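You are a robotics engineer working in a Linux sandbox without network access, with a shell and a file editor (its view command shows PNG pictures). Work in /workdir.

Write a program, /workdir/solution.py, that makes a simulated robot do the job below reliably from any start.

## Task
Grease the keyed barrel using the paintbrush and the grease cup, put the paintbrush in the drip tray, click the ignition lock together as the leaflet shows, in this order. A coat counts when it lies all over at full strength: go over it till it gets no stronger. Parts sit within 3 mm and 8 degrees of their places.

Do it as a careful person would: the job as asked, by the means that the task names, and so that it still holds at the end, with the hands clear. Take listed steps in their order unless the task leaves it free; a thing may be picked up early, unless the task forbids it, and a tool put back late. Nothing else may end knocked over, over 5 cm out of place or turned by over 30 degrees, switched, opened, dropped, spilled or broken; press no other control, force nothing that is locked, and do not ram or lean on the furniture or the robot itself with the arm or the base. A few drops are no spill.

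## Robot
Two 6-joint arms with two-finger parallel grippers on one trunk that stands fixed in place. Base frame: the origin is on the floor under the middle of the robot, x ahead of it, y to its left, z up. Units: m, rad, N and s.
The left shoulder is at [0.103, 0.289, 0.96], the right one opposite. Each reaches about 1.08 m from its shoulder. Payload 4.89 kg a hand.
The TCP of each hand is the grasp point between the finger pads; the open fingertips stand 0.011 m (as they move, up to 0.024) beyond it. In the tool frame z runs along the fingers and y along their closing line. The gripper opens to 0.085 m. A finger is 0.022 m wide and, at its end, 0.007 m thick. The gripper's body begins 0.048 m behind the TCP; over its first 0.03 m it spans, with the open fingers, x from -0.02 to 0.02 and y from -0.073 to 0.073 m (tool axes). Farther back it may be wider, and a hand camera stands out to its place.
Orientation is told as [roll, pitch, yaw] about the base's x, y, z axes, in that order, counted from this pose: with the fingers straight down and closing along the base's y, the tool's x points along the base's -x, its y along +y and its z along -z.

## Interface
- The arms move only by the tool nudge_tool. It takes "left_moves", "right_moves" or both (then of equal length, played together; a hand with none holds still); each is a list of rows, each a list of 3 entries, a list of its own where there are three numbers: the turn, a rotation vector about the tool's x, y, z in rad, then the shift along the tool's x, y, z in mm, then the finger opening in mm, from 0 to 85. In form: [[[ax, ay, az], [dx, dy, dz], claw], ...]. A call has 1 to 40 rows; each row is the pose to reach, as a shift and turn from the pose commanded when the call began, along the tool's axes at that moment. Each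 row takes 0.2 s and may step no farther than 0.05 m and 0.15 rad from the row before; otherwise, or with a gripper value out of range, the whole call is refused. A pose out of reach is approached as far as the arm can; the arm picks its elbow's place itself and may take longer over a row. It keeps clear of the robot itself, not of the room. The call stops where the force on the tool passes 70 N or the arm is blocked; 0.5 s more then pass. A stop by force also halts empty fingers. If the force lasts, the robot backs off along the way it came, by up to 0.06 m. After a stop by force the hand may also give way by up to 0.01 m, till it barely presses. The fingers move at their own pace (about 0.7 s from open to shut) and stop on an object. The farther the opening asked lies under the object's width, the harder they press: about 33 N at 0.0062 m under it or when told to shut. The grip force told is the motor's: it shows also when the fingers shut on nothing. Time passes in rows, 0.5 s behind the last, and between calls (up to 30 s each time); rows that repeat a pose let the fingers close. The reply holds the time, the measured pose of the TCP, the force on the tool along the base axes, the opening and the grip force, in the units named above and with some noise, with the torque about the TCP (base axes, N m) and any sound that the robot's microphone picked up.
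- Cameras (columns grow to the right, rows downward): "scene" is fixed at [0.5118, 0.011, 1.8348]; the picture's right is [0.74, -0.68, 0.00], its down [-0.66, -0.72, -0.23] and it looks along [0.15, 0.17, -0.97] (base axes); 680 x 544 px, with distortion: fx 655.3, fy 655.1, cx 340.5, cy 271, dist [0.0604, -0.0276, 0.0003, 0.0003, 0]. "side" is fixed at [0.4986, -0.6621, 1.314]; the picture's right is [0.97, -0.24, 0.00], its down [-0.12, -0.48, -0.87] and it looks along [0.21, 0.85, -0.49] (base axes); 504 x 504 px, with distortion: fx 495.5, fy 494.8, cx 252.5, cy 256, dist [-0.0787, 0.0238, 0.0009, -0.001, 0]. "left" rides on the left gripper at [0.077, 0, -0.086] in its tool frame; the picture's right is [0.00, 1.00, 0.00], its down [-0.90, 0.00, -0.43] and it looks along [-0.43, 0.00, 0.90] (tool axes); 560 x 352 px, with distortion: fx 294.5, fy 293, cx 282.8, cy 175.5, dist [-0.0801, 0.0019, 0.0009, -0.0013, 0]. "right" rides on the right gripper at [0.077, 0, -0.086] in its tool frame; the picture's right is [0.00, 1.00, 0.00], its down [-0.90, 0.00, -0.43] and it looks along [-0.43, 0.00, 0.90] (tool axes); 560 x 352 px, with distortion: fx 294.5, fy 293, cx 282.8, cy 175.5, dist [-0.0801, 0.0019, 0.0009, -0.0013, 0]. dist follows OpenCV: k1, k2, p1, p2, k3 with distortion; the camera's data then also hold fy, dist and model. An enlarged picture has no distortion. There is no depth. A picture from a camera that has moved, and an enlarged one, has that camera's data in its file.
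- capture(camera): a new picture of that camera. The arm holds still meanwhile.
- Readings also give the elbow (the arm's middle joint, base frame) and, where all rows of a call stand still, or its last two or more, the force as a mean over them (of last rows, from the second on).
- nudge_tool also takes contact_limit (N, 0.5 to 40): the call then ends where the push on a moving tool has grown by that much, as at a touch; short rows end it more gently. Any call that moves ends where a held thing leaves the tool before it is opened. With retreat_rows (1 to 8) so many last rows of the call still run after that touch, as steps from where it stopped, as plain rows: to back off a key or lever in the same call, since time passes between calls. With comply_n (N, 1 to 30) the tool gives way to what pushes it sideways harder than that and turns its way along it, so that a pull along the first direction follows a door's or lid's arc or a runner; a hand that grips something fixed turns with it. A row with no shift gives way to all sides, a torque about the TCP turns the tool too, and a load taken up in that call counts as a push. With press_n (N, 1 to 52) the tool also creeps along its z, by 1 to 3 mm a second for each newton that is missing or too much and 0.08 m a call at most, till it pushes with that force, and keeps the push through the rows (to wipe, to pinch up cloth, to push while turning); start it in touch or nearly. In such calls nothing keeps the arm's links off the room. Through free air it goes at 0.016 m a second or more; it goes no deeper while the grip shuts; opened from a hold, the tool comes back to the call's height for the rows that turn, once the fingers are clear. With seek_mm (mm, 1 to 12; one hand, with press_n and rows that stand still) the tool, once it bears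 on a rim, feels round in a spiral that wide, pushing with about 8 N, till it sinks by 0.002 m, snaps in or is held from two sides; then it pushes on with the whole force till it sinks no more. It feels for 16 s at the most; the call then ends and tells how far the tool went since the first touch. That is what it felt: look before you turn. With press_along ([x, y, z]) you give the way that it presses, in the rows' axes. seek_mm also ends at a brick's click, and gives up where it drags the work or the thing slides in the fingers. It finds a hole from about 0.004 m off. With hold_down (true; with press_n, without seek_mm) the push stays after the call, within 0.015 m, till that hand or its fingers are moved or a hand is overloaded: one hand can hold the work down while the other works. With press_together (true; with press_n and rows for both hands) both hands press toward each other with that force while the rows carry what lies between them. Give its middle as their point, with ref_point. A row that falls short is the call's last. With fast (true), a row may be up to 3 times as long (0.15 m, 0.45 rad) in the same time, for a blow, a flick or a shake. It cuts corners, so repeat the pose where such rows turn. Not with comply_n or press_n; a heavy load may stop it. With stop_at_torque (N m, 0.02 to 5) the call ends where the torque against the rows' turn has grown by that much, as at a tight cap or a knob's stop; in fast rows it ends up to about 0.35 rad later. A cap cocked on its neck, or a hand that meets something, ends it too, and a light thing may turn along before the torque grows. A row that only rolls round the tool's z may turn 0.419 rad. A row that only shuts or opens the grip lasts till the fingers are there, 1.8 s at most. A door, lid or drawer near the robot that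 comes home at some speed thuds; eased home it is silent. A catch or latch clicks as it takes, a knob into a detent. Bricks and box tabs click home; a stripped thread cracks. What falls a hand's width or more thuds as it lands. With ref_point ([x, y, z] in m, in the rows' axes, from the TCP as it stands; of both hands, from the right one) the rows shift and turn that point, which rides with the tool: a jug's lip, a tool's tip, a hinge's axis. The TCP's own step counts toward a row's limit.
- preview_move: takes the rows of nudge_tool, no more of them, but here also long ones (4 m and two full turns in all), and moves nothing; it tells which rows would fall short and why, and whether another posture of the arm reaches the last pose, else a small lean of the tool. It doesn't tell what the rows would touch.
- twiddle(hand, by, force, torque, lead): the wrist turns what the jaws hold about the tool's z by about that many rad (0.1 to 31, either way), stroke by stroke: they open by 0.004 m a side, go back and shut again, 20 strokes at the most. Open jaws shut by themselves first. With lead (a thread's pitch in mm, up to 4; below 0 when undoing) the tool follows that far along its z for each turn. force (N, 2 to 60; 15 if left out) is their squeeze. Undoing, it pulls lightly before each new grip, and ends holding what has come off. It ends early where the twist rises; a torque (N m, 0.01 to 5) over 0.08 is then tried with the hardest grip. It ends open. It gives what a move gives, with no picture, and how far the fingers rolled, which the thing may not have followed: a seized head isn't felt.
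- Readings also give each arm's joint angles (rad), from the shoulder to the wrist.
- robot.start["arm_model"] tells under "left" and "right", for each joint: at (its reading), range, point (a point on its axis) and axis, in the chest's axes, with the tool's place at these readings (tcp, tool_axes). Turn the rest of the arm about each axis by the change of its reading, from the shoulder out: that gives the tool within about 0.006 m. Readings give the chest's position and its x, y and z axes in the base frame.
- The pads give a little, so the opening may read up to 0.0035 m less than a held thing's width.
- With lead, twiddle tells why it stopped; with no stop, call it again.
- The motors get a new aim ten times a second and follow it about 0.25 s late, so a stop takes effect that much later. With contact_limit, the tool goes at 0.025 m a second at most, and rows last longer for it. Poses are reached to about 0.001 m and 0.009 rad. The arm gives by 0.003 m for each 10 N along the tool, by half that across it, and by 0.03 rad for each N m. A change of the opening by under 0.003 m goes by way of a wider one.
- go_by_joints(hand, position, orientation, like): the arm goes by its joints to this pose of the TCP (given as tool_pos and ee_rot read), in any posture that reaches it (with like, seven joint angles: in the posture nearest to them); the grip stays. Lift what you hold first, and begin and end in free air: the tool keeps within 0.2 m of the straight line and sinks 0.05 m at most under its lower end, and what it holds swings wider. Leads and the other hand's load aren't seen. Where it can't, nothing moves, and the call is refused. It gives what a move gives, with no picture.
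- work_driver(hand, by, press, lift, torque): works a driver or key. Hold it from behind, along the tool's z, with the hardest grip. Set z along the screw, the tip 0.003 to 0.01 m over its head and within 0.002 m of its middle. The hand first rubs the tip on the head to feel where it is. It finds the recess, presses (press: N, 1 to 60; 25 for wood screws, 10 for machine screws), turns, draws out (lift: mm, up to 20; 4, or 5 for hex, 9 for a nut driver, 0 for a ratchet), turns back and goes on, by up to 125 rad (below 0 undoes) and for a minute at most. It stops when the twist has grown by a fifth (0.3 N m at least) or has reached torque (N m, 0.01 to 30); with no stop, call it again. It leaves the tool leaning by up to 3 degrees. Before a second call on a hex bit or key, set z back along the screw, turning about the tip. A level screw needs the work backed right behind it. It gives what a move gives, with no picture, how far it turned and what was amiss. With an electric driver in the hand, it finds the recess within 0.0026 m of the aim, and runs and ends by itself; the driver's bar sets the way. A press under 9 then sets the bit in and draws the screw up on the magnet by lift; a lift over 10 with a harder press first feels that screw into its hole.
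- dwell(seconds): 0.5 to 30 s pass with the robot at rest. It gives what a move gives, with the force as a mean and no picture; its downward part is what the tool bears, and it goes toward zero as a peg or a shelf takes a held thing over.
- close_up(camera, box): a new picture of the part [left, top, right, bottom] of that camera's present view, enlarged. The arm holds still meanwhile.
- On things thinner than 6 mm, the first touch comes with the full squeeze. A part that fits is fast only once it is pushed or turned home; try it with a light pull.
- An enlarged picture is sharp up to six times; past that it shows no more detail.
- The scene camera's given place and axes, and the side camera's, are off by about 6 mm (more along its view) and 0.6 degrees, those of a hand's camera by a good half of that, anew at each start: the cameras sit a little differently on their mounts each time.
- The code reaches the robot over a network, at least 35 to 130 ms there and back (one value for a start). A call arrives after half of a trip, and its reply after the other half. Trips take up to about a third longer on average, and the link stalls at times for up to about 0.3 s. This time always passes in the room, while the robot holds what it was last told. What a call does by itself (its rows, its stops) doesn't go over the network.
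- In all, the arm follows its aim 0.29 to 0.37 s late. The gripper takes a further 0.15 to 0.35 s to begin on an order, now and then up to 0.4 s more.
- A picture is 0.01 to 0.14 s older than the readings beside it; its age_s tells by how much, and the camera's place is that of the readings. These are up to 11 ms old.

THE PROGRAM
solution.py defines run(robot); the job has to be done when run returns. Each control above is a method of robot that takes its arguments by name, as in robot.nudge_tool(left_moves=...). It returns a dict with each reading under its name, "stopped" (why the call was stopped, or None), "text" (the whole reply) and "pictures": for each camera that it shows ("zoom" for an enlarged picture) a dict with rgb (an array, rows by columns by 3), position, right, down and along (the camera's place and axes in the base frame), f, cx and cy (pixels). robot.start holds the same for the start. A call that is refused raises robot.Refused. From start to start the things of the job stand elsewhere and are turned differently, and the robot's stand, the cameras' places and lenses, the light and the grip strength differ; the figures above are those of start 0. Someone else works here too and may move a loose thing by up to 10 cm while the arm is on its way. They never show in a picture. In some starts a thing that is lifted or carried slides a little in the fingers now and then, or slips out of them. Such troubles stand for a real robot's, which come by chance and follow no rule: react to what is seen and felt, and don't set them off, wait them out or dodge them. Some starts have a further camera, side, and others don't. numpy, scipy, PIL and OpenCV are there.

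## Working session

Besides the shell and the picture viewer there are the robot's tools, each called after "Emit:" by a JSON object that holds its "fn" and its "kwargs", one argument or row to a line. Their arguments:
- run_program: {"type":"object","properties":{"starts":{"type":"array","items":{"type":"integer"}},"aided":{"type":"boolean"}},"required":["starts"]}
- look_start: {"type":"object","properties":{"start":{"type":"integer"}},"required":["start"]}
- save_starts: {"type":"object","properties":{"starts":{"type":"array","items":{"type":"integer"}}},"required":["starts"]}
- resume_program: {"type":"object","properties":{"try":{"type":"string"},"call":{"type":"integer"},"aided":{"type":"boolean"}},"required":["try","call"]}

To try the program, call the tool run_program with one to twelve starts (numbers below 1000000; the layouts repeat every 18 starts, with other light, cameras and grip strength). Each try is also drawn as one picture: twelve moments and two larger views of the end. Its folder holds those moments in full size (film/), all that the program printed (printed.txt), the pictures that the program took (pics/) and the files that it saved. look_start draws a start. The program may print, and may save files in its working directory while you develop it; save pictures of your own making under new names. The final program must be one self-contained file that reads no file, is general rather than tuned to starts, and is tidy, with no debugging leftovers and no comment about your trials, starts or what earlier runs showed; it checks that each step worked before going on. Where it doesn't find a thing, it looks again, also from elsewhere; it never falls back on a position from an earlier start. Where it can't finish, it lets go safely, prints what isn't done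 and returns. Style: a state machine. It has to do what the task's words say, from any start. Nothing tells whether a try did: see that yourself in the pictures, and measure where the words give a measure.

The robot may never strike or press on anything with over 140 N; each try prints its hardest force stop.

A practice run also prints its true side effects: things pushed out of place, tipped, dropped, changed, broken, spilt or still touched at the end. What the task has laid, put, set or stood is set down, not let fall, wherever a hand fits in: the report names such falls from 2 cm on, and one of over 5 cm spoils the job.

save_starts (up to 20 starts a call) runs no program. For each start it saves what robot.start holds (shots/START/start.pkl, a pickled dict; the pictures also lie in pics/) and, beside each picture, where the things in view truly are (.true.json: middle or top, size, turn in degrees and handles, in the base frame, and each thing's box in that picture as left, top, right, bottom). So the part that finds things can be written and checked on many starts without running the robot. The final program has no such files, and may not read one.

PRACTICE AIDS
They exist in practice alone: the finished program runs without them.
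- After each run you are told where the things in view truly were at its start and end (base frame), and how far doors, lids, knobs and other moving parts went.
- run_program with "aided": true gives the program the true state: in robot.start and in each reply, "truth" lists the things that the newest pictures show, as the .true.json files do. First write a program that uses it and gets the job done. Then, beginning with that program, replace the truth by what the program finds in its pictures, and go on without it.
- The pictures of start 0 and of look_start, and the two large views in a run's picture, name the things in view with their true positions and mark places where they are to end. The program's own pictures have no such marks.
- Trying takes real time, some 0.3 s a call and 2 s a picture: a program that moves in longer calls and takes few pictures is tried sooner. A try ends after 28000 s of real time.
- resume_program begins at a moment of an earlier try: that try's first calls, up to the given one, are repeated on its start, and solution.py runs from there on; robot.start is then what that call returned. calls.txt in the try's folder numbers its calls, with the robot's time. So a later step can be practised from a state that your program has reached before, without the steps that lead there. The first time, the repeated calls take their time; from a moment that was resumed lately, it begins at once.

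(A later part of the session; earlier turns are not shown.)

```bash
cd /workdir; ls runs | tail; cat runs/024_start16/printed.txt | cut -c1-220; ls runs/024_start16
```

```text
018_start9
019_start16
020_start16
021_start16
022_start16
023_start0
024_start0
024_start15
024_start16
024_start4
    0 s  ORIENT
  22.8 #10     cal left [765.9 -17.  739. ] 0.17 [-0.   0.1 -1. ]
  42.5 #18     cal right [766.  -17.2 739.4] -0.18 [ 0.1 -0.1 -0.6]
   42 s  SURVEY
  60.1 #29     inspect grease cup [  -3.1 -169.1    0. ] t1 y0 s0.79 | err[ 0.6  0.  -0.4] Tt0 Ty-69.0
  71.3 #33     inspect drip tray [120.8 -89.4  -6.5] t2 y178 s0.76 | err[ 4.8  5.9 -6. ] Tt0 Ty-90.0
  83.3 #37     inspect switch base [128.6 192.2   0.1] t0 y98 s0.74 | err[-0.5  0.7 -0.1] Tt0 Ty8.0
  97.3 #41     inspect contact rotor [-128.5  135.5   -1. ] t0 y-0 s0.82 | err[ 0.4  0.3 -1.4] Tt0 Ty-79.0
 107.4 #45     inspect detent ring [-185.2   25.2   -0.7] t1 y0 s0.90 | err[-0.2  0.1 -1.1] Tt0 Ty-166.0
 119.0 #49     inspect ignition housing [ 68.3 107.    7. ] t0 y127 s0.65 | err[ 0.2 -0.1 -1.6] Tt0 Ty37.0
 132.1 #53     inspect face cap [-178.7  123.7   -1. ] t2 y0 s0.78 | err[ 0.4  0.4 -1. ] Tt0 Ty5.0
 146.9 #57     inspect keyed barrel [-179.8 -174.2    0.3] t0 y53 s0.61 | err[ 0.1 -0.3 -0.8] Tt0 Ty143.0
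  147 s  TAKE_BARREL
 146.9 #57     grip keyed barrel left c0.1 w6.4 a0 z40 lean0 goal [-35. 160.   8.] t0 y-180
 160.3 #60     refine keyed barrel [-180.1 -174.1    0.3] t0 y53 s0.68 d[-0.3  0.1  0. ][0.1 0.2 0.5] | err[-0.1 -0.2 -0.8] Tt0 Ty143.0
 168.5 #66     gripped w=6.3 f=34
  174 s  TAKE_BRUSH
 173.7 #68     grip paintbrush right c4.8 w8.0 a60 z100 lean30 goal [124.2  41.3  12.3] t88 y-2
 180.3 #70     refine paintbrush [-124.6   50.9   25. ] t90 y-0 s0.68 d[ 0.4 -2.7 -0. ][-0.1  0.  -0.1] | err[ 0.2 -2.7 -0.1] Tt0 Ty90.0
 185.7 #73     gripped w=8.0 f=35
  187 s  GREASE
 195.7 #78     weigh keyed barrel [-110.4  -54.8   83.5] t1 y-170 s0.57 tool d[-0.4  0.2 -1.3][0.3 0.8 0.9] | err[1.  0.2 1.4] Tt0 Ty-79.0
 205.0 #83     weigh keyed barrel [-107.7  -55.2   85.7] t1 y12 s0.57 tool d[ 1.9  0.1 -2.4][-0.2 -1.5 -0.4] | err[ 1.9 -0.1  3.5] Tt1 Ty103.0
 212.6 #87     refine grease cup [  -3.4 -168.6    0.1] t1 y0 s-0.00 d[-0.3  0.5  0. ][-0.1 -0.  -0. ] | err[ 0.3  0.6 -0.4] Tt0 Ty-69.0
trouble: the grease cup is no longer where it was
  213 s  RECOVER
 219.8 #90      feel right free [-125.6   53.7   42. ] t90 y-0 F[0.3 0.6 0. ] left [ 0.8 -0.  -0.6]
 223.6 #94      lined up [-124.4   54.    42.3] t90 y-0 goal [-125.    53.6   25. ] t90 y-0
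 228.1 #95       ~ ['stopped in row 19 (right hand): the force on the tool changed by as much as was asked; the commanded pose now ']
 228.1 #95      feel right touched [-124.9   52.7   25.7] t90 y-0 F[0.9 0.3 0.5] left [  0.1   1.  -10.3]
 231.3 #98     refine paintbrush [-125.2   53.    12.4] t90 y-0 s0.74 d[-0.2 -0.6 -0. ][ 0.   0.  -0.1] | err[ -0.5  -3.6 -13.1] Tt1 Ty90.0
 236.8 #101     feel left free [-34.5 159.3  15.4] t0 y45 F[-0.8 -0.1  0. ] left [-0.5  0.6  0.6]
 240.4 #104    weigh keyed barrel [-35.8 158.3  12.3] t0 y48 s0.57 tool d[-1.7 -0.1  3. ][ 0.2  0.5 -2.5] | err[0.1 0.  0.1] Tt1 Ty136.0
 241.9 #105     lined up [-34.7 160.2  16. ] t0 y45 goal [-35. 160.   8.] t0 y45
 244.3 #106      ~ ['stopped in row 9 (left hand): the force on the tool changed by as much as was asked; the commanded pose now li']
 244.3 #106     feel left touched [-34.7 160.8   9.3] t0 y45 F[-0.4  0.2  0.3] left [ -0.1  -0.5 -11.3]
 255.9 #112    inspect keyed barrel [-33.5 160.1   9.8] t2 y43 s0.62 | err[ 0.1 -0.1  0.6] Tt0 Ty133.0
  256 s  SURVEY
 281.6 #124    inspect grease cup [  -3.3 -169.    -0.3] t0 y0 s0.79 | err[ 0.6 -0.  -0.7] Tt0 Ty-69.0
  282 s  TAKE_BARREL
 281.6 #124    grip paintbrush right c3.8 w8.0 a90 z88 lean0 goal [-125.    53.6   25. ] t90 y-0
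 288.7 #126    refine paintbrush [-124.6   52.4   12.4] t90 y-0 s0.72 d[ 0.7 -0.6 -0. ][-0.  -0.  -0.2] | err[ -0.3  -4.2 -13.1] Tt1 Ty90.0
 297.2 #132    gripped w=7.4 f=36
 302.7 #135     feel right free [-125.2   54.1   41.9] t90 y0 F[-0.1 -0.2  0. ] left [ 0.1 -0.5 -0.6]
 306.4 #139     lined up [-124.1   53.1   40.3] t90 y-1 goal [-125.    53.6   25. ] t90 y-0
 311.6 #140      ~ ['stopped in row 23 (right hand): the force on the tool changed by as much as was asked; the commanded pose now ']
 311.6 #140     feel right touched [-124.3   53.9   19.6] t90 y-1 F[-0.3  0.3  0. ] left [-0.  -0.4 -5.2]
 314.2 #143    refine paintbrush [-136.9   51.7   12.4] t90 y1 s0.68 d[-11.9  -1.9   0. ][-0.  -0.   1.2] | err[ -9.1  -5.9 -13.9] Tt33 Ty90.0
 314.2 #143    grip paintbrush right c3.7 w8.0 a90 z105 lean0 goal [-125.    53.6   25. ] t90 y-0
 317.6 #145    refine paintbrush [-133.5   47.6   12.4] t90 y1 s0.53 d[ 3.4 -4.1  0. ][-0.  -0.  -0.4] | err[ -6.7 -10.  -13.9] Tt33 Ty90.0
 321.1 #147      ~ ['stopped in row 8 (right hand): the force on the tool changed by as much as was asked; the commanded pose now l']
 321.1 #147     feel right touched [-131.8  -57.4   51.9] F[-0.3 -0.4  0.1] left [ -0.2   0.4 -18.4]
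trouble: the right hand did not get hold of the paintbrush
  323 s  RECOVER
  325 s  SURVEY
 348.9 #162    inspect paintbrush [-120.1   60.7    6.2] t89 y1 s0.56 | err[  6.1   3.1 -17.8] Tt9 Ty90.0
  349 s  TAKE_BARREL
trouble: the paintbrush cannot be taken where it lies
  349 s  GIVE_UP
not done: greasing the barrel; the brush in the drip tray; fitting the switch base; fitting the contact rotor; fitting the detent ring; fitting the ignition housing; fitting the face cap; fitting the keyed barrel
cpu 63s calls 165
calls.txt
film
film.png
pics
printed.txt
solution.py
v0029_ins_cup.jpg
v0033_ins_tray.jpg
v0037_ins_base.jpg
v0041_ins_otor.jpg
v0045_ins_ring.jpg
v0049_ins_sing.jpg
v0053_ins_cap.jpg
v0057_ins_rrel.jpg
v0060_ref_rrel.jpg
v0070_ref_rush.jpg
v0078_wei_rrel.jpg
v0083_wei_rrel.jpg
v0087_ref_cup.jpg
v0098_ref_rush.jpg
v0104_wei_rrel.jpg
v0112_ins_rrel.jpg
v0124_ins_cup.jpg
v0126_ref_rush.jpg
v0143_ref_rush.jpg
v0145_ref_rush.jpg
v0162_ins_rush.jpg
```

```bash
cd /workdir; cat runs/024_start15/printed.txt | cut -c1-200 | head -150
```

```text
    0 s  ORIENT
  22.7 #10     cal left [715.9  82.9 738.5] -0.06 [-0.  -0.  -1.5]
  42.0 #18     cal right [715.8  83.  739.1] -0.04 [-0.1  0.1 -0.9]
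   42 s  SURVEY
  59.8 #29     inspect grease cup [ -10.4 -174.4    0.2] t0 y0 s0.79 | err[-0.5  0.6 -0.6] Tt0 Ty34.0
  76.3 #34     inspect drip tray [150.3 -50.2  -9.8] t2 y2 s0.80 | err[ 5.   4.  -9.6] Tt0 Ty-87.0
  87.3 #38     inspect switch base [-19.2 335.   -0.5] t0 y-55 s0.71 | err[ 0.3 -0.  -1.1] Tt0 Ty-145.0
 102.6 #42     inspect contact rotor [-143.8  152.6   -0.7] t0 y-0 s0.81 | err[ 0.   0.5 -1.5] Tt0 Ty48.0
 112.5 #46     inspect detent ring [  7.5 268.8  -0.8] t1 y-0 s0.89 | err[ 0.4 -0.2 -1.6] Tt0 Ty-30.0
 124.2 #50     inspect ignition housing [129.4 171.4  -0.8] t0 y6 s0.62 | err[ 0.2  0.3 -1.8] Tt0 Ty-84.0
 137.2 #54     inspect face cap [-32.9 177.8   6.9] t3 y-76 s0.83 | err[ 0.7 -0.2 -1.4] Tt0 Ty-135.0
 152.0 #58     inspect keyed barrel [-41.4  43.7  10.3] t0 y121 s0.59 | err[ 0.3  0.5 -1.2] Tt0 Ty31.0
  152 s  FIT_PART
 152.0 #58     grip switch base left c0.9 w32.4 a0 z13 lean0 goal [-0. -0. 10.] t0 y-0
 161.9 #60     refine switch base [-19.3 334.9  -0.5] t0 y-55 s0.68 d[-0.1 -0.1 -0. ][-0.   0.  -0.5] | err[ 0.3 -0.1 -1.1] Tt0 Ty-145.0
 168.6 #64     gripped w=31.1 f=41
 174.8 #67      feel left free [ 0.  -0.5 25.3] t0 y0 F[-0.2  0.1 -0.3] left [0.  0.5 0.7]
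 180.1 #70     weigh switch base [-0.2 -0.2 26.9] t0 y1 s0.52 tool d[ 0.3  0.3 -1.3][-0.4  0.3 -0.5] | err[0.3 0.5 0.4] Tt0 Ty-90.0
 184.6 #74      lined up [-0.5  0.4 22. ] t1 y0 goal [-0.2  0.2 10.5] t0 y-0
 186.9 #75       ~ ['stopped in row 8 (left hand): the force on the tool changed by as much as was asked; the commanded pose now li']
 186.9 #75      feel left touched [-0.3  0.  10.8] t0 y0 F[-0.8 -0.4  0.2] left [ 0.2  0.4 -3.4]
 189.8 #79     refine switch base [-0.8 -0.1 10.9] t0 y-0 s0.66 d[-0.6 -0.3  0.4][ 0.2 -0.1 -0.2] | err[-0.4 -0.1  0.3] Tt0 Ty-90.0
  190 s  SURVEY
  201 s  FIT_PART
 201.1 #87     grip contact rotor right c3.3 w22 a0 z13 lean0 goal [-0. -0. 24.] t0 y-15
 220.5 #89     refine contact rotor [-143.8  152.8   -0.7] t0 y0 s0.84 d[0.  0.2 0. ][-0.1  0.1  0. ] | err[ 0.   0.8 -1.5] Tt0 Ty48.0
 229.0 #95     gripped w=21.8 f=41
 234.9 #98      feel right free [-0.5 -0.6 44.3] t0 y-15 F[-0.3 -0.1  0.2] left [ 0.5  0.4 -0.3]
 240.3 #101    weigh contact rotor [-1.6 -0.7 45.1] t2 y-15 s0.59 tool d[ 1.   0.  -0.7][-0.1  2.3  0.1] | err[-0.4 -0.6 -0.7] Tt1 Ty33.0
 240.3 #101    refine switch base [-0.2 -0.1 10.3] t0 y-0 s0.54 d[ 0.6 -0.  -0.6][-0.  -0.2 -0.1] | err[ 0.2 -0.2 -0.3] Tt0 Ty-90.0
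 245.0 #105     lined up [ 0.5 -0.4 39.9] t0 y-15 goal [-0.2 -0.1 24. ] t0 y-15
 247.8 #106      ~ ['stopped in row 10 (right hand): the force on the tool changed by as much as was asked; the commanded pose now ']
 247.8 #106     feel right touched [-0.2 -0.4 24.2] t0 y-15 F[-0.5 -0.9  0.4] left [ 0.1  0.2 -3.2]
 250.7 #110    refine contact rotor [-0.5 -0.3 23.8] t0 y-15 s0.77 d[-0.3 -0.2 -0.2][ 0.4 -0.1 -0. ] | err[ 0.4  0.6 -1. ] Tt0 Ty33.0
  251 s  SURVEY
  263 s  FIT_PART
 262.8 #118    grip detent ring left c5.9 w28 a0 z2 lean1 goal [-0. -0. 34.] t0 y-30
 274.2 #120    refine detent ring [  7.6 269.3  -0.8] t1 y-0 s0.87 d[0.1 0.4 0. ][ 0.1 -0.1 -0. ] | err[ 0.5  0.2 -1.6] Tt0 Ty-30.0
 282.7 #126    gripped w=27.7 f=41
 288.7 #129     feel left free [-1.1  0.4 49.4] t0 y-30 F[-0.1  0.3 -0.3] left [ 1.1 -0.4  0.6]
 294.1 #132    weigh detent ring [-1.9 -0.  51.7] t1 y-30 s0.63 tool d[ 1.1  0.1 -2.3][-0.3  0.5  0. ] | err[-0.  -0.1  0.9] Tt1 Ty-61.0
 294.1 #132    refine contact rotor [-0.4 -0.4 23.8] t0 y-15 s0.38 d[ 0.1 -0.1 -0.1][0. 0. 0.] | err[ 0.5  0.5 -1. ] Tt0 Ty33.0
 298.9 #136     lined up [-0.1 -0.9 46.3] t0 y-30 goal [-0.4 -0.4 34. ] t0 y-30
 301.0 #137      ~ ['stopped in row 8 (left hand): the force on the tool changed by as much as was asked; the commanded pose now li']
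 301.0 #137     feel left touched [ 0.3 -0.6 35.4] t0 y-30 F[-0.6  0.2  1. ] left [-0.7  0.3 -4.4]
 303.9 #141    refine detent ring [ 0.5 -0.5 34.3] t2 y-30 s0.83 d[ 0.9 -0.1  0.3][-0.6  2.   0. ] | err[-0.5 -0.5 -0.5] Tt0 Ty-61.0
  304 s  SURVEY
  315 s  FIT_PART
 315.4 #149    grip ignition housing left c0.0 w24.4 a0 z20 lean0 goal [-0. -0. 29.] t0 y-0
 324.1 #151    refine ignition housing [129.3 171.6  -0.8] t0 y6 s0.65 d[-0.1  0.2  0.1][-0.   0.1 -0.1] | err[ 0.1  0.5 -1.8] Tt0 Ty-84.0
 332.6 #157    gripped w=23.7 f=41
 338.1 #160     feel left free [ 0.4 -0.3 51.6] t0 y0 F[-0.3  0.  -1.2] left [-0.3  0.1 -0.6]
 343.6 #163    weigh ignition housing [ 0.5 -0.3 52.9] t1 y1 s0.57 tool d[-0.1  0.  -1.5][ 0.4 -0.2 -1.2] | err[ 0.2 -0.1 -0.1] Tt1 Ty-89.0
 343.6 #163    refine switch base [-0.2  0.2 10.4] t0 y-0 s0.51 d[0.1 0.3 0.1][-0.1  0.1  0. ] | err[ 0.2  0.1 -0.2] Tt0 Ty-90.0
 345.8 #164     lined up [-0.3  0.3 47.1] t0 y-0 goal [-0.2  0.2 29. ] t0 y-0
 348.6 #165      ~ ['heard: snap', 'stopped in row 11 (left hand): the force on the tool changed by as much as was asked; the commanded pose now l']
 348.6 #165     feel left touched [ 0.1 -0.3 30.3] t0 y-1 F[ 0.6 -0.1 -2.3] left [-0.2  0.6 -4.3]
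 350.4 #166     press 20 {'rows': 5} [ 0.7 -0.7 29.6] t0 y-1 F[-2.9  2.4 19.4]
trouble: the left arm did not arrive: it fell short
  354 s  RECOVER
  356 s  SURVEY
  366 s  FIT_PART
  366 s  SURVEY
  366 s  FIT_PART
 366.0 #184    grip face cap left c3.2 w30.2 a0 z5 lean3 goal [-0. -0. 63.] t0 y-120
 380.3 #186    refine face cap [-33.  177.6   6.9] t3 y-76 s0.86 d[-0.1 -0.2  0. ][0.  0.1 0. ] | err[ 0.6 -0.4 -1.4] Tt0 Ty-135.0
 385.8 #189    gripped w=29.2 f=41
 391.9 #192     feel left free [-0.1 -0.2 79.7] t0 y-120 F[-0.1  0.2 -0.2] left [ 0.2  0.2 -0.7]
 397.2 #195    weigh face cap [-0.1  0.5 81.4] t1 y-121 s0.54 tool d[ 0.5  0.3 -2. ][-0.2  1.   0.6] | err[-0.2  0.4  0.1] Tt2 Ty-179.0
 397.2 #195    refine ignition housing [ 0.7 -0.2 29.4] t0 y-1 s0.50 d[ 0.   0.4 -0.2][-0.1  0.1  0.1] | err[-0.4  0.7 -0.6] Tt0 Ty-91.0
 401.8 #199     lined up [ 1.3  0.1 75.5] t0 y-121 goal [ 0.7 -0.2 63. ] t0 y-120
 404.2 #200      ~ ['stopped in row 8 (left hand): the force on the tool changed by as much as was asked; the commanded pose now li']
 404.2 #200     feel left touched [ 1.2 -0.4 64.7] t0 y-121 F[-0.8 -0.6  1. ] left [-0.4  0.2 -4.7]
 405.9 #201      ~ ['heard: snap']
 405.9 #201     press 20 {'rows': 5} [ 1.9 -0.8 63.3] t0 y-121 F[-2.7  0.5 20.2]
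trouble: the left arm did not arrive: it fell short
  409 s  RECOVER
  411 s  SURVEY
  422 s  FIT_PART
  422 s  SURVEY
  422 s  FIT_PART
 421.6 #219    grip keyed barrel left c0.1 w6.4 a0 z42 lean0 goal [-0. -0. 39.] t0 y180
 432.7 #221    refine keyed barrel [-41.7  43.3  10.3] t0 y122 s0.59 d[-0.3 -0.4  0. ][-0.2  0.3  1.2] | err[ 0.2  0.2 -1.2] Tt0 Ty31.0
 438.2 #224    gripped w=6.2 f=39
 444.6 #227     feel left free [-0.5  0.6 83.8] t0 y-180 F[-0.2  0.   0. ] left [ 0.6 -0.9 -0.8]
 450.1 #230    weigh keyed barrel [ 0.   1.2 85.4] t0 y179 s0.61 tool d[-0.5  0.3 -1.6][-0.5 -0.4  0.7] | err[-0.3  0.   0.9] Tt0 Ty90.0
 450.1 #230    refine ignition housing [ 0.3 -0.1 29.3] t0 y-1 s0.50 d[-0.4  0.1 -0.1][ 0.  -0.  -0.4] | err[-0.9 -0.2 -0.7] Tt0 Ty-91.0
 452.1 #231     lined up [ 0.  -0.1 79. ] t0 y179 goal [ 0.3 -0.1 39. ] t0 y179
 455.6 #232      ~ ['stopped in row 14 (left hand): the force on the tool changed by as much as was asked; the commanded pose now l']
 455.6 #232     feel left touched [ 0.4 -0.2 55.4] t0 y179 F[-0.1 -0.6 -0.2] left [ -0.1   0.1 -19.4]
 457.3 #233      ~ ['heard: snap']
 457.3 #233     press 20 {'rows': 5} [ 0.8 -0.5 40.9] t0 y179 F[-0.7 -1.   6.9]
 474.3 #234      ~ ['the left tool went since the first touch: [-0.0017, -0.001, -0.0002]']
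 474.3 #234     press 20 {'seek_mm': 3} [-0.4 -1.5 40.8] t1 y178 F[3.7 1.6 6.5]
 476.8 #237    weigh keyed barrel [-2.  -0.1 79.3] t1 y180 s0.34 tool d[ 0.3 -0.2 -0.2][ 0.1  0.6 -0.1] | err[ 0.4 -0.1  0.7] Tt1 Ty91.0
 476.8 #237    refine ignition housing [ 0.3 -0.1 29.3] t0 y-1 s0.50 d[0. 0. 0.][0. 0. 0.] | err[  2.1  -0.2 -38.7] Tt0 Ty-90.0
trouble: the ignition housing is no longer where it was
  477 s  GIVE_UP
trouble: the left arm did not arrive: it fell short
not done: fitting the keyed barrel
cpu 91s calls 240
```

View /workdir/runs/024_start16/v0087_ref_cup.jpg

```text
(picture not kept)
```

View /workdir/runs/024_start16/v0083_wei_rrel.jpg

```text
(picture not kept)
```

View /workdir/runs/024_start16/v0033_ins_tray.jpg

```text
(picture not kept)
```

View /workdir/start0/pics/000_scene.png

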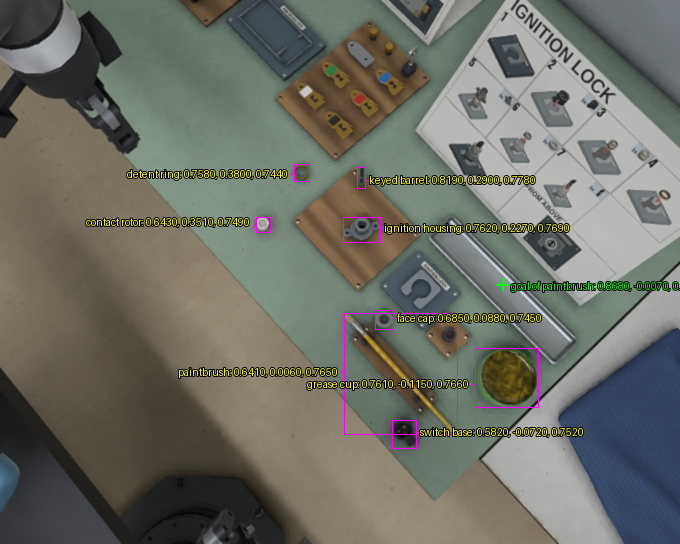

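```bash
cd /workdir; cat tools/lib.py tools/ds.py; ls -la data; sed -n 160,172p runs/024_start15/calls.txt | cut -c1-260; ls runs/024_start16/pics | head; ls runs/024_start16/pics | wc -l; python3 - <<'E'
import json,glob
f=sorted(glob.glob('shots/0/pics/*true.json')+glob.glob('shots/0/*true.json'))[0]
print(f); print(open(f).read()[:2500])
E
```

```text
import glob,sys,time
for _f in sorted(glob.glob('/workdir/src/*.py')): exec(compile(open(_f).read(),_f,'exec'))
from ds import *
np.set_printoptions(precision=2,suppress=True,linewidth=170)
def overlay(view,shape,pose,im=None,col=(255,0,0),scale=2,screens=()):
    if im is None: im=cv2.resize(view.rgb.astype(np.uint8),None,fx=scale,fy=scale,interpolation=cv2.INTER_CUBIC)
    p,a=view.edges(shape,pose,screens)
    for u in (view.project(p)+.5)*scale-.5: cv2.circle(im,(int(u[0]*8),int(u[1]*8)),8,col,-1,cv2.LINE_AA,3)
    return im
def told_mount(d,s):
    st=d['start']; R=Rotation.from_euler('xyz',st[s+'_ee_rot']).as_matrix()@FINGERS_DOWN
    return inverse(frame(1000*np.array(st[s+'_tool_pos']),R))@camera_pose(st['pictures'][s])
def truth0(d): return {t['name']:t for t in d['start']['truth']}
def calib(d,s):
    vs=[v for v in d['views'] if v['cam']==s and v['tag']=='nest']; m0=told_mount(d,s)
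    views=[View(v['pic'],v['tool']@m0,215) for v in vs]
    b=1000*np.array(vs[0]['truth']['paintbrush']['centre'])
    g=frame(b+[124,78,-25])
    m,n,q=calibrate(views,m0,g)
    for v in views: v.pose=v.pose@inverse(m0)@m
    return m,n,q,views,m0,b
def groups(shape):
    out=[]
    for kind,ps in (('S',shape.solids),('H',shape.hollows),('M',shape.marks)):
        for k,p in enumerate(ps):
            if isinstance(p,Round):
                for z in sorted({p.low,p.high}): out.append(('c',f'{kind}{k} r{p.radius_at(z):.1f} z{z} at{p.at}',p,z))
                if kind=='S': out.append(('f',f'{kind}{k} flank r{p.radius}',p,None))
            else:
                cs=np.unique(np.array(list(itertools.product(*p.limits.T)),float),axis=0)
                for a,b in itertools.combinations(cs,2):
                    if np.count_nonzero(a-b)==1:
                        ax=int(np.nonzero(a-b)[0][0]); out.append(('l',f'{kind}{k} '+' '.join(f"{'xyz'[j]}={a[j]}" for j in range(3) if j!=ax),a,ax))
    return out
def dims(shape,items,reach=1.0):
    """items: (view,pose). regress the displacement of every edge"""
    P,A,O,W=[],[],[],[]
    for v,pose in items:
        p,a,o,w=v.match(shape,pose,reach); P.append(carry(inverse(pose),p)); A.append(a@pose[:3,:3]); O.append(o); W.append(w)
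    P,A,O,W=map(np.concatenate,(P,A,O,W))
    for kind,name,p,e in groups(shape):
        if kind in 'cf':
            rad=P[:,:2]-p.at; r=np.linalg.norm(rad,axis=1); ar=np.sum(A[:,:2]*rad,1)/np.maximum(r,1e-6)
            if kind=='c': m=(abs(r-p.radius_at(e))<.01)&(abs(P[:,2]-e)<.01); J=np.c_[ar,A[:,2]]; lab='dr dz'
            else: m=(abs(r-p.radius_at(P[:,2]))<.01)&(P[:,2]>p.low+.05)&(P[:,2]<p.high-.05); J=ar[:,None]; lab='dr'
        else:
            o=[j for j in range(3) if j!=e]; m=np.all(abs(P[:,o]-p[o])<.01,axis=1); J=A[:,o]; lab=' '.join('d'+'xyz'[j] for j in o)
        if m.sum()<30: continue
        x=solve(J[m],O[m],W[m],.3,np.eye(J.shape[1])*.5,np.zeros(J.shape[1])); res=O[m]-J[m]@x
        print(f'{name:36s} n={m.sum():6d} w={W[m].mean():.2f} {lab}={x} inl={np.sum(W[m]*(abs(res)<.25))/W[m].sum():.2f}')
import os
SH={'switch base':'BASE','contact rotor':'ROTOR','detent ring':'RING','ignition housing':'HOUSING','face cap':'CAP','keyed barrel':'BARREL'}
def mounts(i,d):
    f=f'/workdir/data/cal{i}.pkl'
    if not os.path.exists(f):
        out={}
        for s in('left','right'):
            m,n,q,views,m0,b=calib(d,s); out[s]=(m,n,m0)
        pickle.dump(out,open(f,'wb'))
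    return pickle.load(open(f,'rb'))
def hand_views(i,d,tag,dist=210):
    c=mounts(i,d)
    return [View(v['pic'],v['tool']@c[v['cam']][0],dist) for v in d['views'] if v['tag']==tag and v['cam']!='scene']
def final_truth(d): return d['views'][-1]['truth']
def true_pose(t):
    n=t['name']; c=1000*np.array(t['centre']); y=t['yaw']*DEG; h=1000*t['size'][2]
    y+={'switch base':np.pi/2,'ignition housing':np.pi/2,'keyed barrel':np.pi/2}.get(n,0)
    if n=='switch base': c=c+level(y)*7.4
    return frame(c-UP*h/2,spin(y))
def crop(im,view,pt,half,scale=2):
    u=(view.project(pt)*scale).astype(int); h=int(half*scale*view.f/norm(pt-view.eye))
    return cv2.resize(cv2.getRectSubPix(im,(2*h,2*h),(float(u[0]),float(u[1]))),(440,440),interpolation=cv2.INTER_AREA)
def true_nest(d): return 1000*np.array(final_truth(d)['paintbrush']['centre'])+[124.95,76.9,-25]
def tiles(d): return [View(v['pic'],camera_pose(v['pic']),1100) for v in d['views'] if v['tag']=='tile']
import pickle,cv2,numpy as np
def load(i):
    d=pickle.load(open(f'/workdir/data/d{i}.pkl','rb'))
    for v in d['views']: v['pic']['rgb']=cv2.imdecode(v['pic']['rgb'],1)
    return d
def sheet(path,ims,cols,w=None):
    w=w or ims[0].shape[1]; h=int(w*ims[0].shape[0]/ims[0].shape[1])
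    ims=[cv2.resize(np.ascontiguousarray(i),(w,h),interpolation=cv2.INTER_AREA if i.shape[1]>w else cv2.INTER_CUBIC) for i in ims]
    while len(ims)%cols: ims.append(np.zeros_like(ims[0]))
    cv2.imwrite(path,np.vstack([np.hstack(ims[i:i+cols]) for i in range(0,len(ims),cols)])[...,::-1])
total 269740
drwxr-xr-x  2 agent agent     4096 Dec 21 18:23 .
drwxr-xr-x 10 agent agent     4096 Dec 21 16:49 ..
-rw-r--r--  1 agent agent     1101 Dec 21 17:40 cal0.pkl
-rw-r--r--  1 agent agent     1101 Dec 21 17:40 cal1.pkl
-rw-r--r--  1 agent agent     1101 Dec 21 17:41 cal10.pkl
-rw-r--r--  1 agent agent     1101 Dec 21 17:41 cal11.pkl
-rw-r--r--  1 agent agent     1101 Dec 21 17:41 cal12.pkl
-rw-r--r--  1 agent agent     1101 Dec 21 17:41 cal13.pkl
-rw-r--r--  1 agent agent     1101 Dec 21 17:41 cal14.pkl
-rw-r--r--  1 agent agent     1101 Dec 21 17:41 cal15.pkl
-rw-r--r--  1 agent agent     1101 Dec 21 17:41 cal16.pkl
-rw-r--r--  1 agent agent     1101 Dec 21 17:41 cal17.pkl
-rw-r--r--  1 agent agent     1101 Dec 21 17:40 cal2.pkl
-rw-r--r--  1 agent agent     1101 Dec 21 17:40 cal3.pkl
-rw-r--r--  1 agent agent     1101 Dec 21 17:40 cal4.pkl
-rw-r--r--  1 agent agent     1101 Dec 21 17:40 cal5.pkl
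-rw-r--r--  1 agent agent     1101 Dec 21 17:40 cal6.pkl
-rw-r--r--  1 agent agent     1101 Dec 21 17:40 cal7.pkl
-rw-r--r--  1 agent agent     1101 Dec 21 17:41 cal8.pkl
-rw-r--r--  1 agent agent     1101 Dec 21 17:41 cal9.pkl
-rw-r--r--  1 agent agent     1082 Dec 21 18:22 close0.pkl
-rw-r--r--  1 agent agent     1082 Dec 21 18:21 close1.pkl
-rw-r--r--  1 agent agent     1082 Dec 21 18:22 close10.pkl
-rw-r--r--  1 agent agent     1082 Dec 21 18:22 close11.pkl
-rw-r--r--  1 agent agent     1082 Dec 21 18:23 close12.pkl
-rw-r--r--  1 agent agent     1082 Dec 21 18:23 close13.pkl
-rw-r--r--  1 agent agent     1082 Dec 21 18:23 close14.pkl
-rw-r--r--  1 agent agent     1082 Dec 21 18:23 close15.pkl
-rw-r--r--  1 agent agent     1082 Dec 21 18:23 close16.pkl
-rw-r--r--  1 agent agent     1082 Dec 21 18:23 close17.pkl
-rw-r--r--  1 agent agent     1082 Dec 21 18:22 close2.pkl
-rw-r--r--  1 agent agent     1082 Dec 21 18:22 close3.pkl
-rw-r--r--  1 agent agent     1082 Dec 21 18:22 close4.pkl
-rw-r--r--  1 agent agent     1082 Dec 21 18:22 close5.pkl
-rw-r--r--  1 agent agent     1082 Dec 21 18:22 close6.pkl
-rw-r--r--  1 agent agent     1082 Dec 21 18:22 close7.pkl
-rw-r--r--  1 agent agent     1082 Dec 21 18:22 close8.pkl
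-rw-r--r--  1 agent agent     1082 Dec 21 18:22 close9.pkl
-rw-r--r--  1 agent agent 11975957 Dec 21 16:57 d0.pkl
-rw-r--r--  1 agent agent 11935340 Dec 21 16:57 d1.pkl
-rw-r--r--  1 agent agent 12268836 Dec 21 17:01 d10.pkl
-rw-r--r--  1 agent agent 12127470 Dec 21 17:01 d11.pkl
-rw-r--r--  1 agent agent 12149288 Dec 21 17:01 d12.pkl
-rw-r--r--  1 agent agent 11789583 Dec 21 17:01 d13.pkl
-rw-r--r--  1 agent agent 11572067 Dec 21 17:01 d14.pkl
-rw-r--r--  1 agent agent 12091697 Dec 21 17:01 d15.pkl
-rw-r--r--  1 agent agent 11587733 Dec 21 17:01 d16.pkl
-rw-r--r--  1 agent agent 12295695 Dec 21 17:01 d17.pkl
-rw-r--r--  1 agent agent 12023553 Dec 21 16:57 d2.pkl
-rw-r--r--  1 agent agent 11624109 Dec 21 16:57 d3.pkl
-rw-r--r--  1 agent agent 11773399 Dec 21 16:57 d4.pkl
-rw-r--r--  1 agent agent 11871177 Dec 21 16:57 d5.pkl
-rw-r--r--  1 agent agent 11924182 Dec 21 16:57 d6.pkl
-rw-r--r--  1 agent agent 12118516 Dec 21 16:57 d7.pkl
-rw-r--r--  1 agent agent 11940522 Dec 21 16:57 d8.pkl
-rw-r--r--  1 agent agent 12048267 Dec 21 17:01 d9.pkl
-rw-r--r--  1 agent agent  8238413 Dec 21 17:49 hand.pkl
-rw-r--r--  1 agent agent 45522748 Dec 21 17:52 mosaics.pkl
-rw-r--r--  1 agent agent     1562 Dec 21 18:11 scan0.pkl
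-rw-r--r--  1 agent agent     1562 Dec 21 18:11 scan1.pkl
-rw-r--r--  1 agent agent     1562 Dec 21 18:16 scan10.pkl
-rw-r--r--  1 agent agent     1562 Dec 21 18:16 scan11.pkl
-rw-r--r--  1 agent agent     1562 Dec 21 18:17 scan12.pkl
-rw-r--r--  1 agent agent     1562 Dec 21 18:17 scan13.pkl
-rw-r--r--  1 agent agent     1562 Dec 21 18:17 scan14.pkl
-rw-r--r--  1 agent agent     1562 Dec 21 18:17 scan15.pkl
-rw-r--r--  1 agent agent     1562 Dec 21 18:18 scan16.pkl
-rw-r--r--  1 agent agent     1562 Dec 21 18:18 scan17.pkl
-rw-r--r--  1 agent agent     1562 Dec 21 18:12 scan2.pkl
-rw-r--r--  1 agent agent     1562 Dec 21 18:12 scan3.pkl
-rw-r--r--  1 agent agent     1562 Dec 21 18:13 scan4.pkl
-rw-r--r--  1 agent agent     1562 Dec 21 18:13 scan5.pkl
-rw-r--r--  1 agent agent     1562 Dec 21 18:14 scan6.pkl
-rw-r--r--  1 agent agent     1562 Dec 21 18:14 scan7.pkl
-rw-r--r--  1 agent agent     1562 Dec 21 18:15 scan8.pkl
-rw-r--r--  1 agent agent     1562 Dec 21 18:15 scan9.pkl
-rw-r--r--  1 agent agent  7061422 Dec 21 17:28 side16.pkl
160 338.1 s nudge_tool
161 343.6 s nudge_tool
162 343.7 s close_up
163 343.8 s close_up
164 345.8 s nudge_tool
165 348.6 s nudge_tool
166 350.4 s nudge_tool
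167 352.6 s nudge_tool
168 353.9 s nudge_tool
169 354.9 s nudge_tool
170 355.8 s nudge_tool
171 360.6 s nudge_tool
172 366.0 s nudge_tool
000_left.json
000_left.png
000_right.json
000_right.png
000_scene.json
000_scene.png
000_side.json
000_side.png
004_zoom.json
004_zoom.png
136
shots/0/pics/000_left.true.json
{"time_s": 0.0, "things": [{"name": "paintbrush", "centre": [0.641, 0.006, 0.765], "size": [0.261, 0.011, 0.008], "yaw": 90.0, "tilt": 0, "foot_top_z": [0.761, 0.769], "box": [-9, 142, 117, 150]}, {"name": "keyed barrel", "centre": [0.819, 0.29, 0.778], "size": [0.015, 0.024, 0.059], "yaw": 135.0, "tilt": 0, "foot_top_z": [0.748, 0.807], "box": [202, 222, 216, 244]}, {"name": "grease cup", "centre": [0.761, -0.115, 0.766], "size": [0.089, 0.089, 0.052], "yaw": 47.0, "tilt": 0, "foot_top_z": [0.74, 0.792], "box": [-13, 180, 44, 228]}, {"name": "drip tray", "top": [0.868, -0.007, 0.744], "size": [0.288, 0.048], "yaw": -90.0}, {"name": "switch base", "centre": [0.582, -0.072, 0.752], "size": [0.032, 0.047, 0.024], "yaw": -4.0, "tilt": 0, "foot_top_z": [0.74, 0.764], "box": [-2, 105, 25, 126]}, {"name": "contact rotor", "centre": [0.643, 0.351, 0.749], "size": [0.022, 0.022, 0.018], "yaw": -116.0, "tilt": 0, "foot_top_z": [0.74, 0.758], "box": [231, 136, 244, 150]}, {"name": "detent ring", "centre": [0.758, 0.38, 0.744], "size": [0.028, 0.028, 0.008], "yaw": 26.0, "tilt": 0, "foot_top_z": [0.74, 0.748], "box": [249, 189, 263, 203]}, {"name": "ignition housing", "centre": [0.762, 0.227, 0.769], "size": [0.064, 0.039, 0.042], "yaw": 152.0, "tilt": 0, "foot_top_z": [0.748, 0.79], "box": [166, 187, 189, 216]}, {"name": "face cap", "centre": [0.685, 0.088, 0.745], "size": [0.03, 0.03, 0.011], "yaw": 173.0, "tilt": 0, "foot_top_z": [0.74, 0.751], "box": [94, 156, 112, 172]}]}
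```

```bash
cd /workdir; grep -h "commanded pose now" -r runs/0*/printed.txt | sort | uniq -c | sort -rn | cut -c1-400 | head -5; grep -h -i "heard" -r runs/0*/printed.txt | cut -c1-200 | sed 's/^[ 0-9.#]*//' | sort | uniq -c | sort -rn | head; sed -n 1,60p runs/024_start4/printed.txt | cut -c1-180
```

```text
      1 touch 85 t 12.3 p [0.6191, 0.2201, 0.7509] e [0.0, -0.003, 0.0] F [0.0, 0.3, 1.2] T [-0.02, -0.01, 0.0] w 0.0852 0.1 stop stopped in row 12 (left hand): the force on the tool changed by as much as was asked; the commanded pose now lies on the row's line, as far along as the tool got ["left joints allow a turn about the tool's z of: [3.142, -2.793]", "stopped in row 12 (left hand): the forc
      1 touch 50 t 19.8 p [0.62, 0.2217, 0.7609] e [0.0, 0.0, 0.0] F [1.0, -0.6, 0.9] T [0.0, 0.03, 0.01] w 0.0503 0.1 stop stopped in row 8 (left hand): the force on the tool changed by as much as was asked; the commanded pose now lies on the row's line, as far along as the tool got ["left joints allow a turn about the tool's z of: [3.142, -2.793]", "stopped in row 8 (left hand): the force on the
      1 touch 30 t 26.4 p [0.6214, 0.2199, 0.7635] e [0.0, 0.002, 0.0] F [-0.6, -0.2, 0.4] T [-0.01, -0.05, -0.01] w 0.0302 0.0 stop stopped in row 7 (left hand): the force on the tool changed by as much as was asked; the commanded pose now lies on the row's line, as far along as the tool got ["left joints allow a turn about the tool's z of: [3.142, -2.793]", "stopped in row 7 (left hand): the for
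      1 touch 15 t 32.8 p [0.6209, 0.22, 0.7641] e [0.0, 0.002, 0.0] F [0.7, 1.1, 0.1] T [0.01, 0.01, -0.01] w 0.0151 0.0 stop stopped in row 7 (left hand): the force on the tool changed by as much as was asked; the commanded pose now lies on the row's line, as far along as the tool got ["left joints allow a turn about the tool's z of: [3.142, -2.793]", "stopped in row 7 (left hand): the force on 
      1 touch 0 t 39.4 p [0.6204, 0.2205, 0.764] e [0.0, 0.002, 0.0] F [0.4, -0.3, -0.2] T [0.0, -0.04, 0.01] w 0.0 23.9 stop stopped in row 6 (left hand): the force on the tool changed by as much as was asked; the commanded pose now lies on the row's line, as far along as the tool got ["left joints allow a turn about the tool's z of: [3.142, -2.793]", "stopped in row 6 (left hand): the force on t
      3 ~ ['heard: snap']
      2 ~ ['heard: snap', 'stopped in row 11 (left hand): the force on the tool changed by as much as was asked; the commanded pose now l']
      2 nudge_tool ['heard: snap']
      2 nudge_tool None ['heard: snap']
      1 nudge_tool stopped in row 13 (left hand): the force on the tool changed by as much as was asked; the commanded pose now lies on the row's line, as far along as the tool got ['heard: snap', "stoppe
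      1 nudge_tool ['heard: pop']
    0 s  ORIENT
  23.2 #10     cal left [765.9 -17.3 738.4] -0.50 [-0.1 -0.2 -1.6]
  43.5 #18     cal right [766.1 -17.1 739. ] -0.06 [ 0.1  0.  -1. ]
   44 s  SURVEY
  62.0 #29     inspect grease cup [ -28.4 -187.     0.3] t0 y-0 s0.80 | err[ 0.5 -0.1 -0.6] Tt0 Ty131.0
  73.9 #33     inspect drip tray [108.3 -86.   -9.9] t2 y-0 s0.77 | err[ 6.6  3.8 -9.8] Tt0 Ty-90.0
  85.3 #37     inspect switch base [-37.2 236.9   7.9] t0 y151 s0.70 | err[ 0.2  0.2 -0.8] Tt0 Ty62.0
 100.0 #41     inspect contact rotor [-124.7  207.5   -0.8] t0 y-0 s0.82 | err[ 0.2  0.3 -1.7] Tt0 Ty10.0
 110.1 #45     inspect detent ring [101.5 139.1  -0.2] t0 y-0 s0.89 | err[-0.5 -0.1 -1.1] Tt0 Ty-5.0
 122.2 #49     inspect ignition housing [-172.   142.9   -1.3] t0 y-2 s0.52 | err[ 0.  -0.3 -2.4] Tt0 Ty-101.0
 140.0 #54     inspect ignition housing [63.7 32.5 32.1] t89 y99 s0.27 | err[ 256.3 -107.7   10.7] Tt0 Ty-101.0
 152.9 #58     inspect ignition housing [  73.9 -215.1    8.4] t87 y83 s0.29 | err[ 266.5 -360.7  -12.4] Tt0 Ty-101.0
 176.7 #63     inspect face cap [ 38.9 -28.9  10.1] t2 y-5 s0.77 | err[-0.3 -0.2 -0.3] Tt0 Ty-5.0
 190.4 #67     inspect keyed barrel [146.2 205.2   0.2] t0 y-15 s0.62 | err[ 0.1  0.1 -1.5] Tt0 Ty-105.0
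  190 s  TAKE_BARREL
 190.4 #67     grip keyed barrel left c0.0 w6.4 a0 z40 lean0 goal [-34.4 115.2   8. ] t0 y0
 196.2 #69     refine keyed barrel [146.1 205.3   0.2] t0 y-16 s0.60 d[-0.2  0.1  0. ][ 0.2 -0.1 -0.5] | err[-0.1  0.1 -1.5] Tt0 Ty-105.0
 205.1 #75     gripped w=6.2 f=31
  210 s  TAKE_BRUSH
 209.7 #77     grip paintbrush right c6.2 w8.0 a60 z100 lean30 goal [108.9  44.5  14.5] t90 y-0
 216.6 #79     refine paintbrush [-124.8   52.9   25.1] t90 y0 s0.68 d[-0.  -1.2 -0. ][-0.2  0.   0.3] | err[ 0.3 -0.7 -0.5] Tt0 Ty90.0
 223.5 #83     gripped w=7.8 f=32
  225 s  GREASE
 234.2 #88     weigh keyed barrel [-110.9  -53.1   81. ] t0 y-169 s0.59 tool d[ 0.4  0.1 -1.7][ 0.1 -0.1  1.2] | err[ 0.  -0.3  0.4] Tt0 Ty102.0
 244.1 #93     weigh keyed barrel [-109.1  -53.9   82. ] t1 y11 s0.62 tool d[-0.5  0.   0.4][-0.1  0.5  0.4] | err[0.1 0.1 0.4] Tt0 Ty-77.0
 252.0 #97     refine grease cup [ -29.1 -186.9    0.3] t0 y-0 s0.04 d[-0.6  0.1  0. ][-0. -0.  0.] | err[-0.2  0.1 -0.6] Tt0 Ty131.0
trouble: the grease cup is no longer where it was
  252 s  RECOVER
 259.5 #100     feel right free [-124.1   54.2   38.9] t90 y-0 F[-0.2 -0.8  0.1] left [-0.3 -0.1  1.8]
 263.5 #104     lined up [-124.8   54.1   39.9] t90 y-1 goal [-124.7   54.2   25.1] t90 y-0
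 267.8 #105      ~ ['stopped in row 18 (right hand): the force on the tool changed by as much as was asked; the commanded pose now ']
 267.8 #105     feel right touched [-124.8   54.3   25.1] t90 y-0 F[ 0.1 -0.3  0.5] left [  0.3  -0.2 -10.7]
 270.6 #108    refine paintbrush [-125.1   54.6   12.5] t90 y0 s0.73 d[-0.3  0.5  0. ][-0.   0.   0.3] | err[ -0.1  -0.  -13.4] Tt2 Ty90.0
 276.1 #111     feel left free [-34.6 115.1  16.4] t0 y-0 F[-0.2  0.5 -0.5] left [ 0.2 -0.1 -0.4]
 279.7 #114    weigh keyed barrel [-34.8 115.1  16.3] t1 y-0 s0.63 tool d[ 0.1 -0.1  0. ][ 0.1 -0.7 -0.1] | err[-0.3  0.1  0.7] Tt0 Ty-89.0
 284.3 #118     lined up [-34.2 115.5  16.3] t0 y0 goal [-34.4 115.2   8. ] t0 y-0
 286.9 #119      ~ ['stopped in row 9 (left hand): the force on the tool changed by as much as was asked; the commanded pose now li']
 286.9 #119     feel left touched [-34.1 115.    9.4] t0 y0 F[ 0.2 -0.3  1.6] left [ -0.4   0.5 -11.4]
 299.8 #125    inspect keyed barrel [-34.3 114.7   8.2] t0 y1 s0.70 | err[-0.5 -0.3 -1.5] Tt0 Ty-88.0
  300 s  SURVEY
 326.7 #137    inspect grease cup [ -28.4 -186.6    0.8] t0 y-0 s0.79 | err[ 0.5  0.2 -0.1] Tt0 Ty131.0
  327 s  TAKE_BARREL
 326.7 #137    grip paintbrush right c3.6 w8.0 a90 z105 lean0 goal [-124.7   54.2   25.1] t90 y-0
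 333.6 #139    refine paintbrush [-125.    52.7   12.5] t90 y-0 s0.73 d[ 0.1 -1.9  0. ][-0.   0.  -0.1] | err[ -0.3  -2.  -13.4] Tt2 Ty90.0
 342.7 #145    gripped w=7.7 f=32
 348.7 #148     feel right free [-124.1   53.4   40.9] t90 y-0 F[ 0.7 -0.1  0.4] left [-0.7  0.7 -0.1]
 352.8 #152     lined up [-125.6   54.4   40.5] t90 y-0 goal [-124.7   54.2   25.1] t90 y-0
 357.8 #153      ~ ['stopped in row 22 (right hand): the force on the tool changed by as much as was asked; the commanded pose now ']
 357.8 #153     feel right touched [-124.4   54.4   20.7] t90 y-0 F[-0.6 -0.6  0.1] left [-0.4 -0.3 -6.1]
 360.7 #156    refine paintbrush [-133.5   45.8   12.5] t90 y-0 s0.70 d[-8.8 -8.4  0. ][-0.2 -0.   0.3] | err[ -8.5 -10.9 -13. ] Tt9 Ty90.0
 360.7 #156    grip paintbrush right c3.4 w7.6 a90 z150 lean0 goal [-124.7   54.2   25.1] t90 y-0
 364.2 #158    refine paintbrush [-132.9   38.9   12.5] t90 y1 s0.55 d[ 0.6 -6.9 -0. ][ 0.1 -0.   0.8] | err[ -6.  -17.8 -13.2] Tt9 Ty90.0
 373.0 #164    gripped w=6.1 f=30
 379.0 #167     feel right free [-124.3   53.6   39.7] t90 y-0 F[-0.5  0.6 -1.4] left [-0.1  0.6  1.3]
 383.1 #171     lined up [-124.2   54.    42.5] t90 y0 goal [-124.7   54.2   25.1] t90 y-0
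 389.3 #172     feel right free [-124.    54.5   16.9] t90 y0 F[-0.4  0.5  0.4] left [-0.5 -0.2 -0.8]
 393.0 #175    refine paintbrush [-135.1   40.3   12.4] t90 y-1 s0.46 d[-10.4 -13.9  -0. ][-0.   0.  -0.6] | err[-24.  -32.4 -11.5] Tt79 Ty87.0
 393.0 #175    grip paintbrush right c3.7 w8.0 a90 z88 lean0 goal [-124.7   54.2   25.1] t90 y141
 396.4 #177    refine paintbrush [-139.2   35.3   12.4] t90 y-1 s0.48 d[-4.2 -5.   0. ][-0.   0.   0.1] | err[-28.  -37.4 -11.5] Tt79 Ty87.0
trouble: the right hand did not get hold of the paintbrush
```

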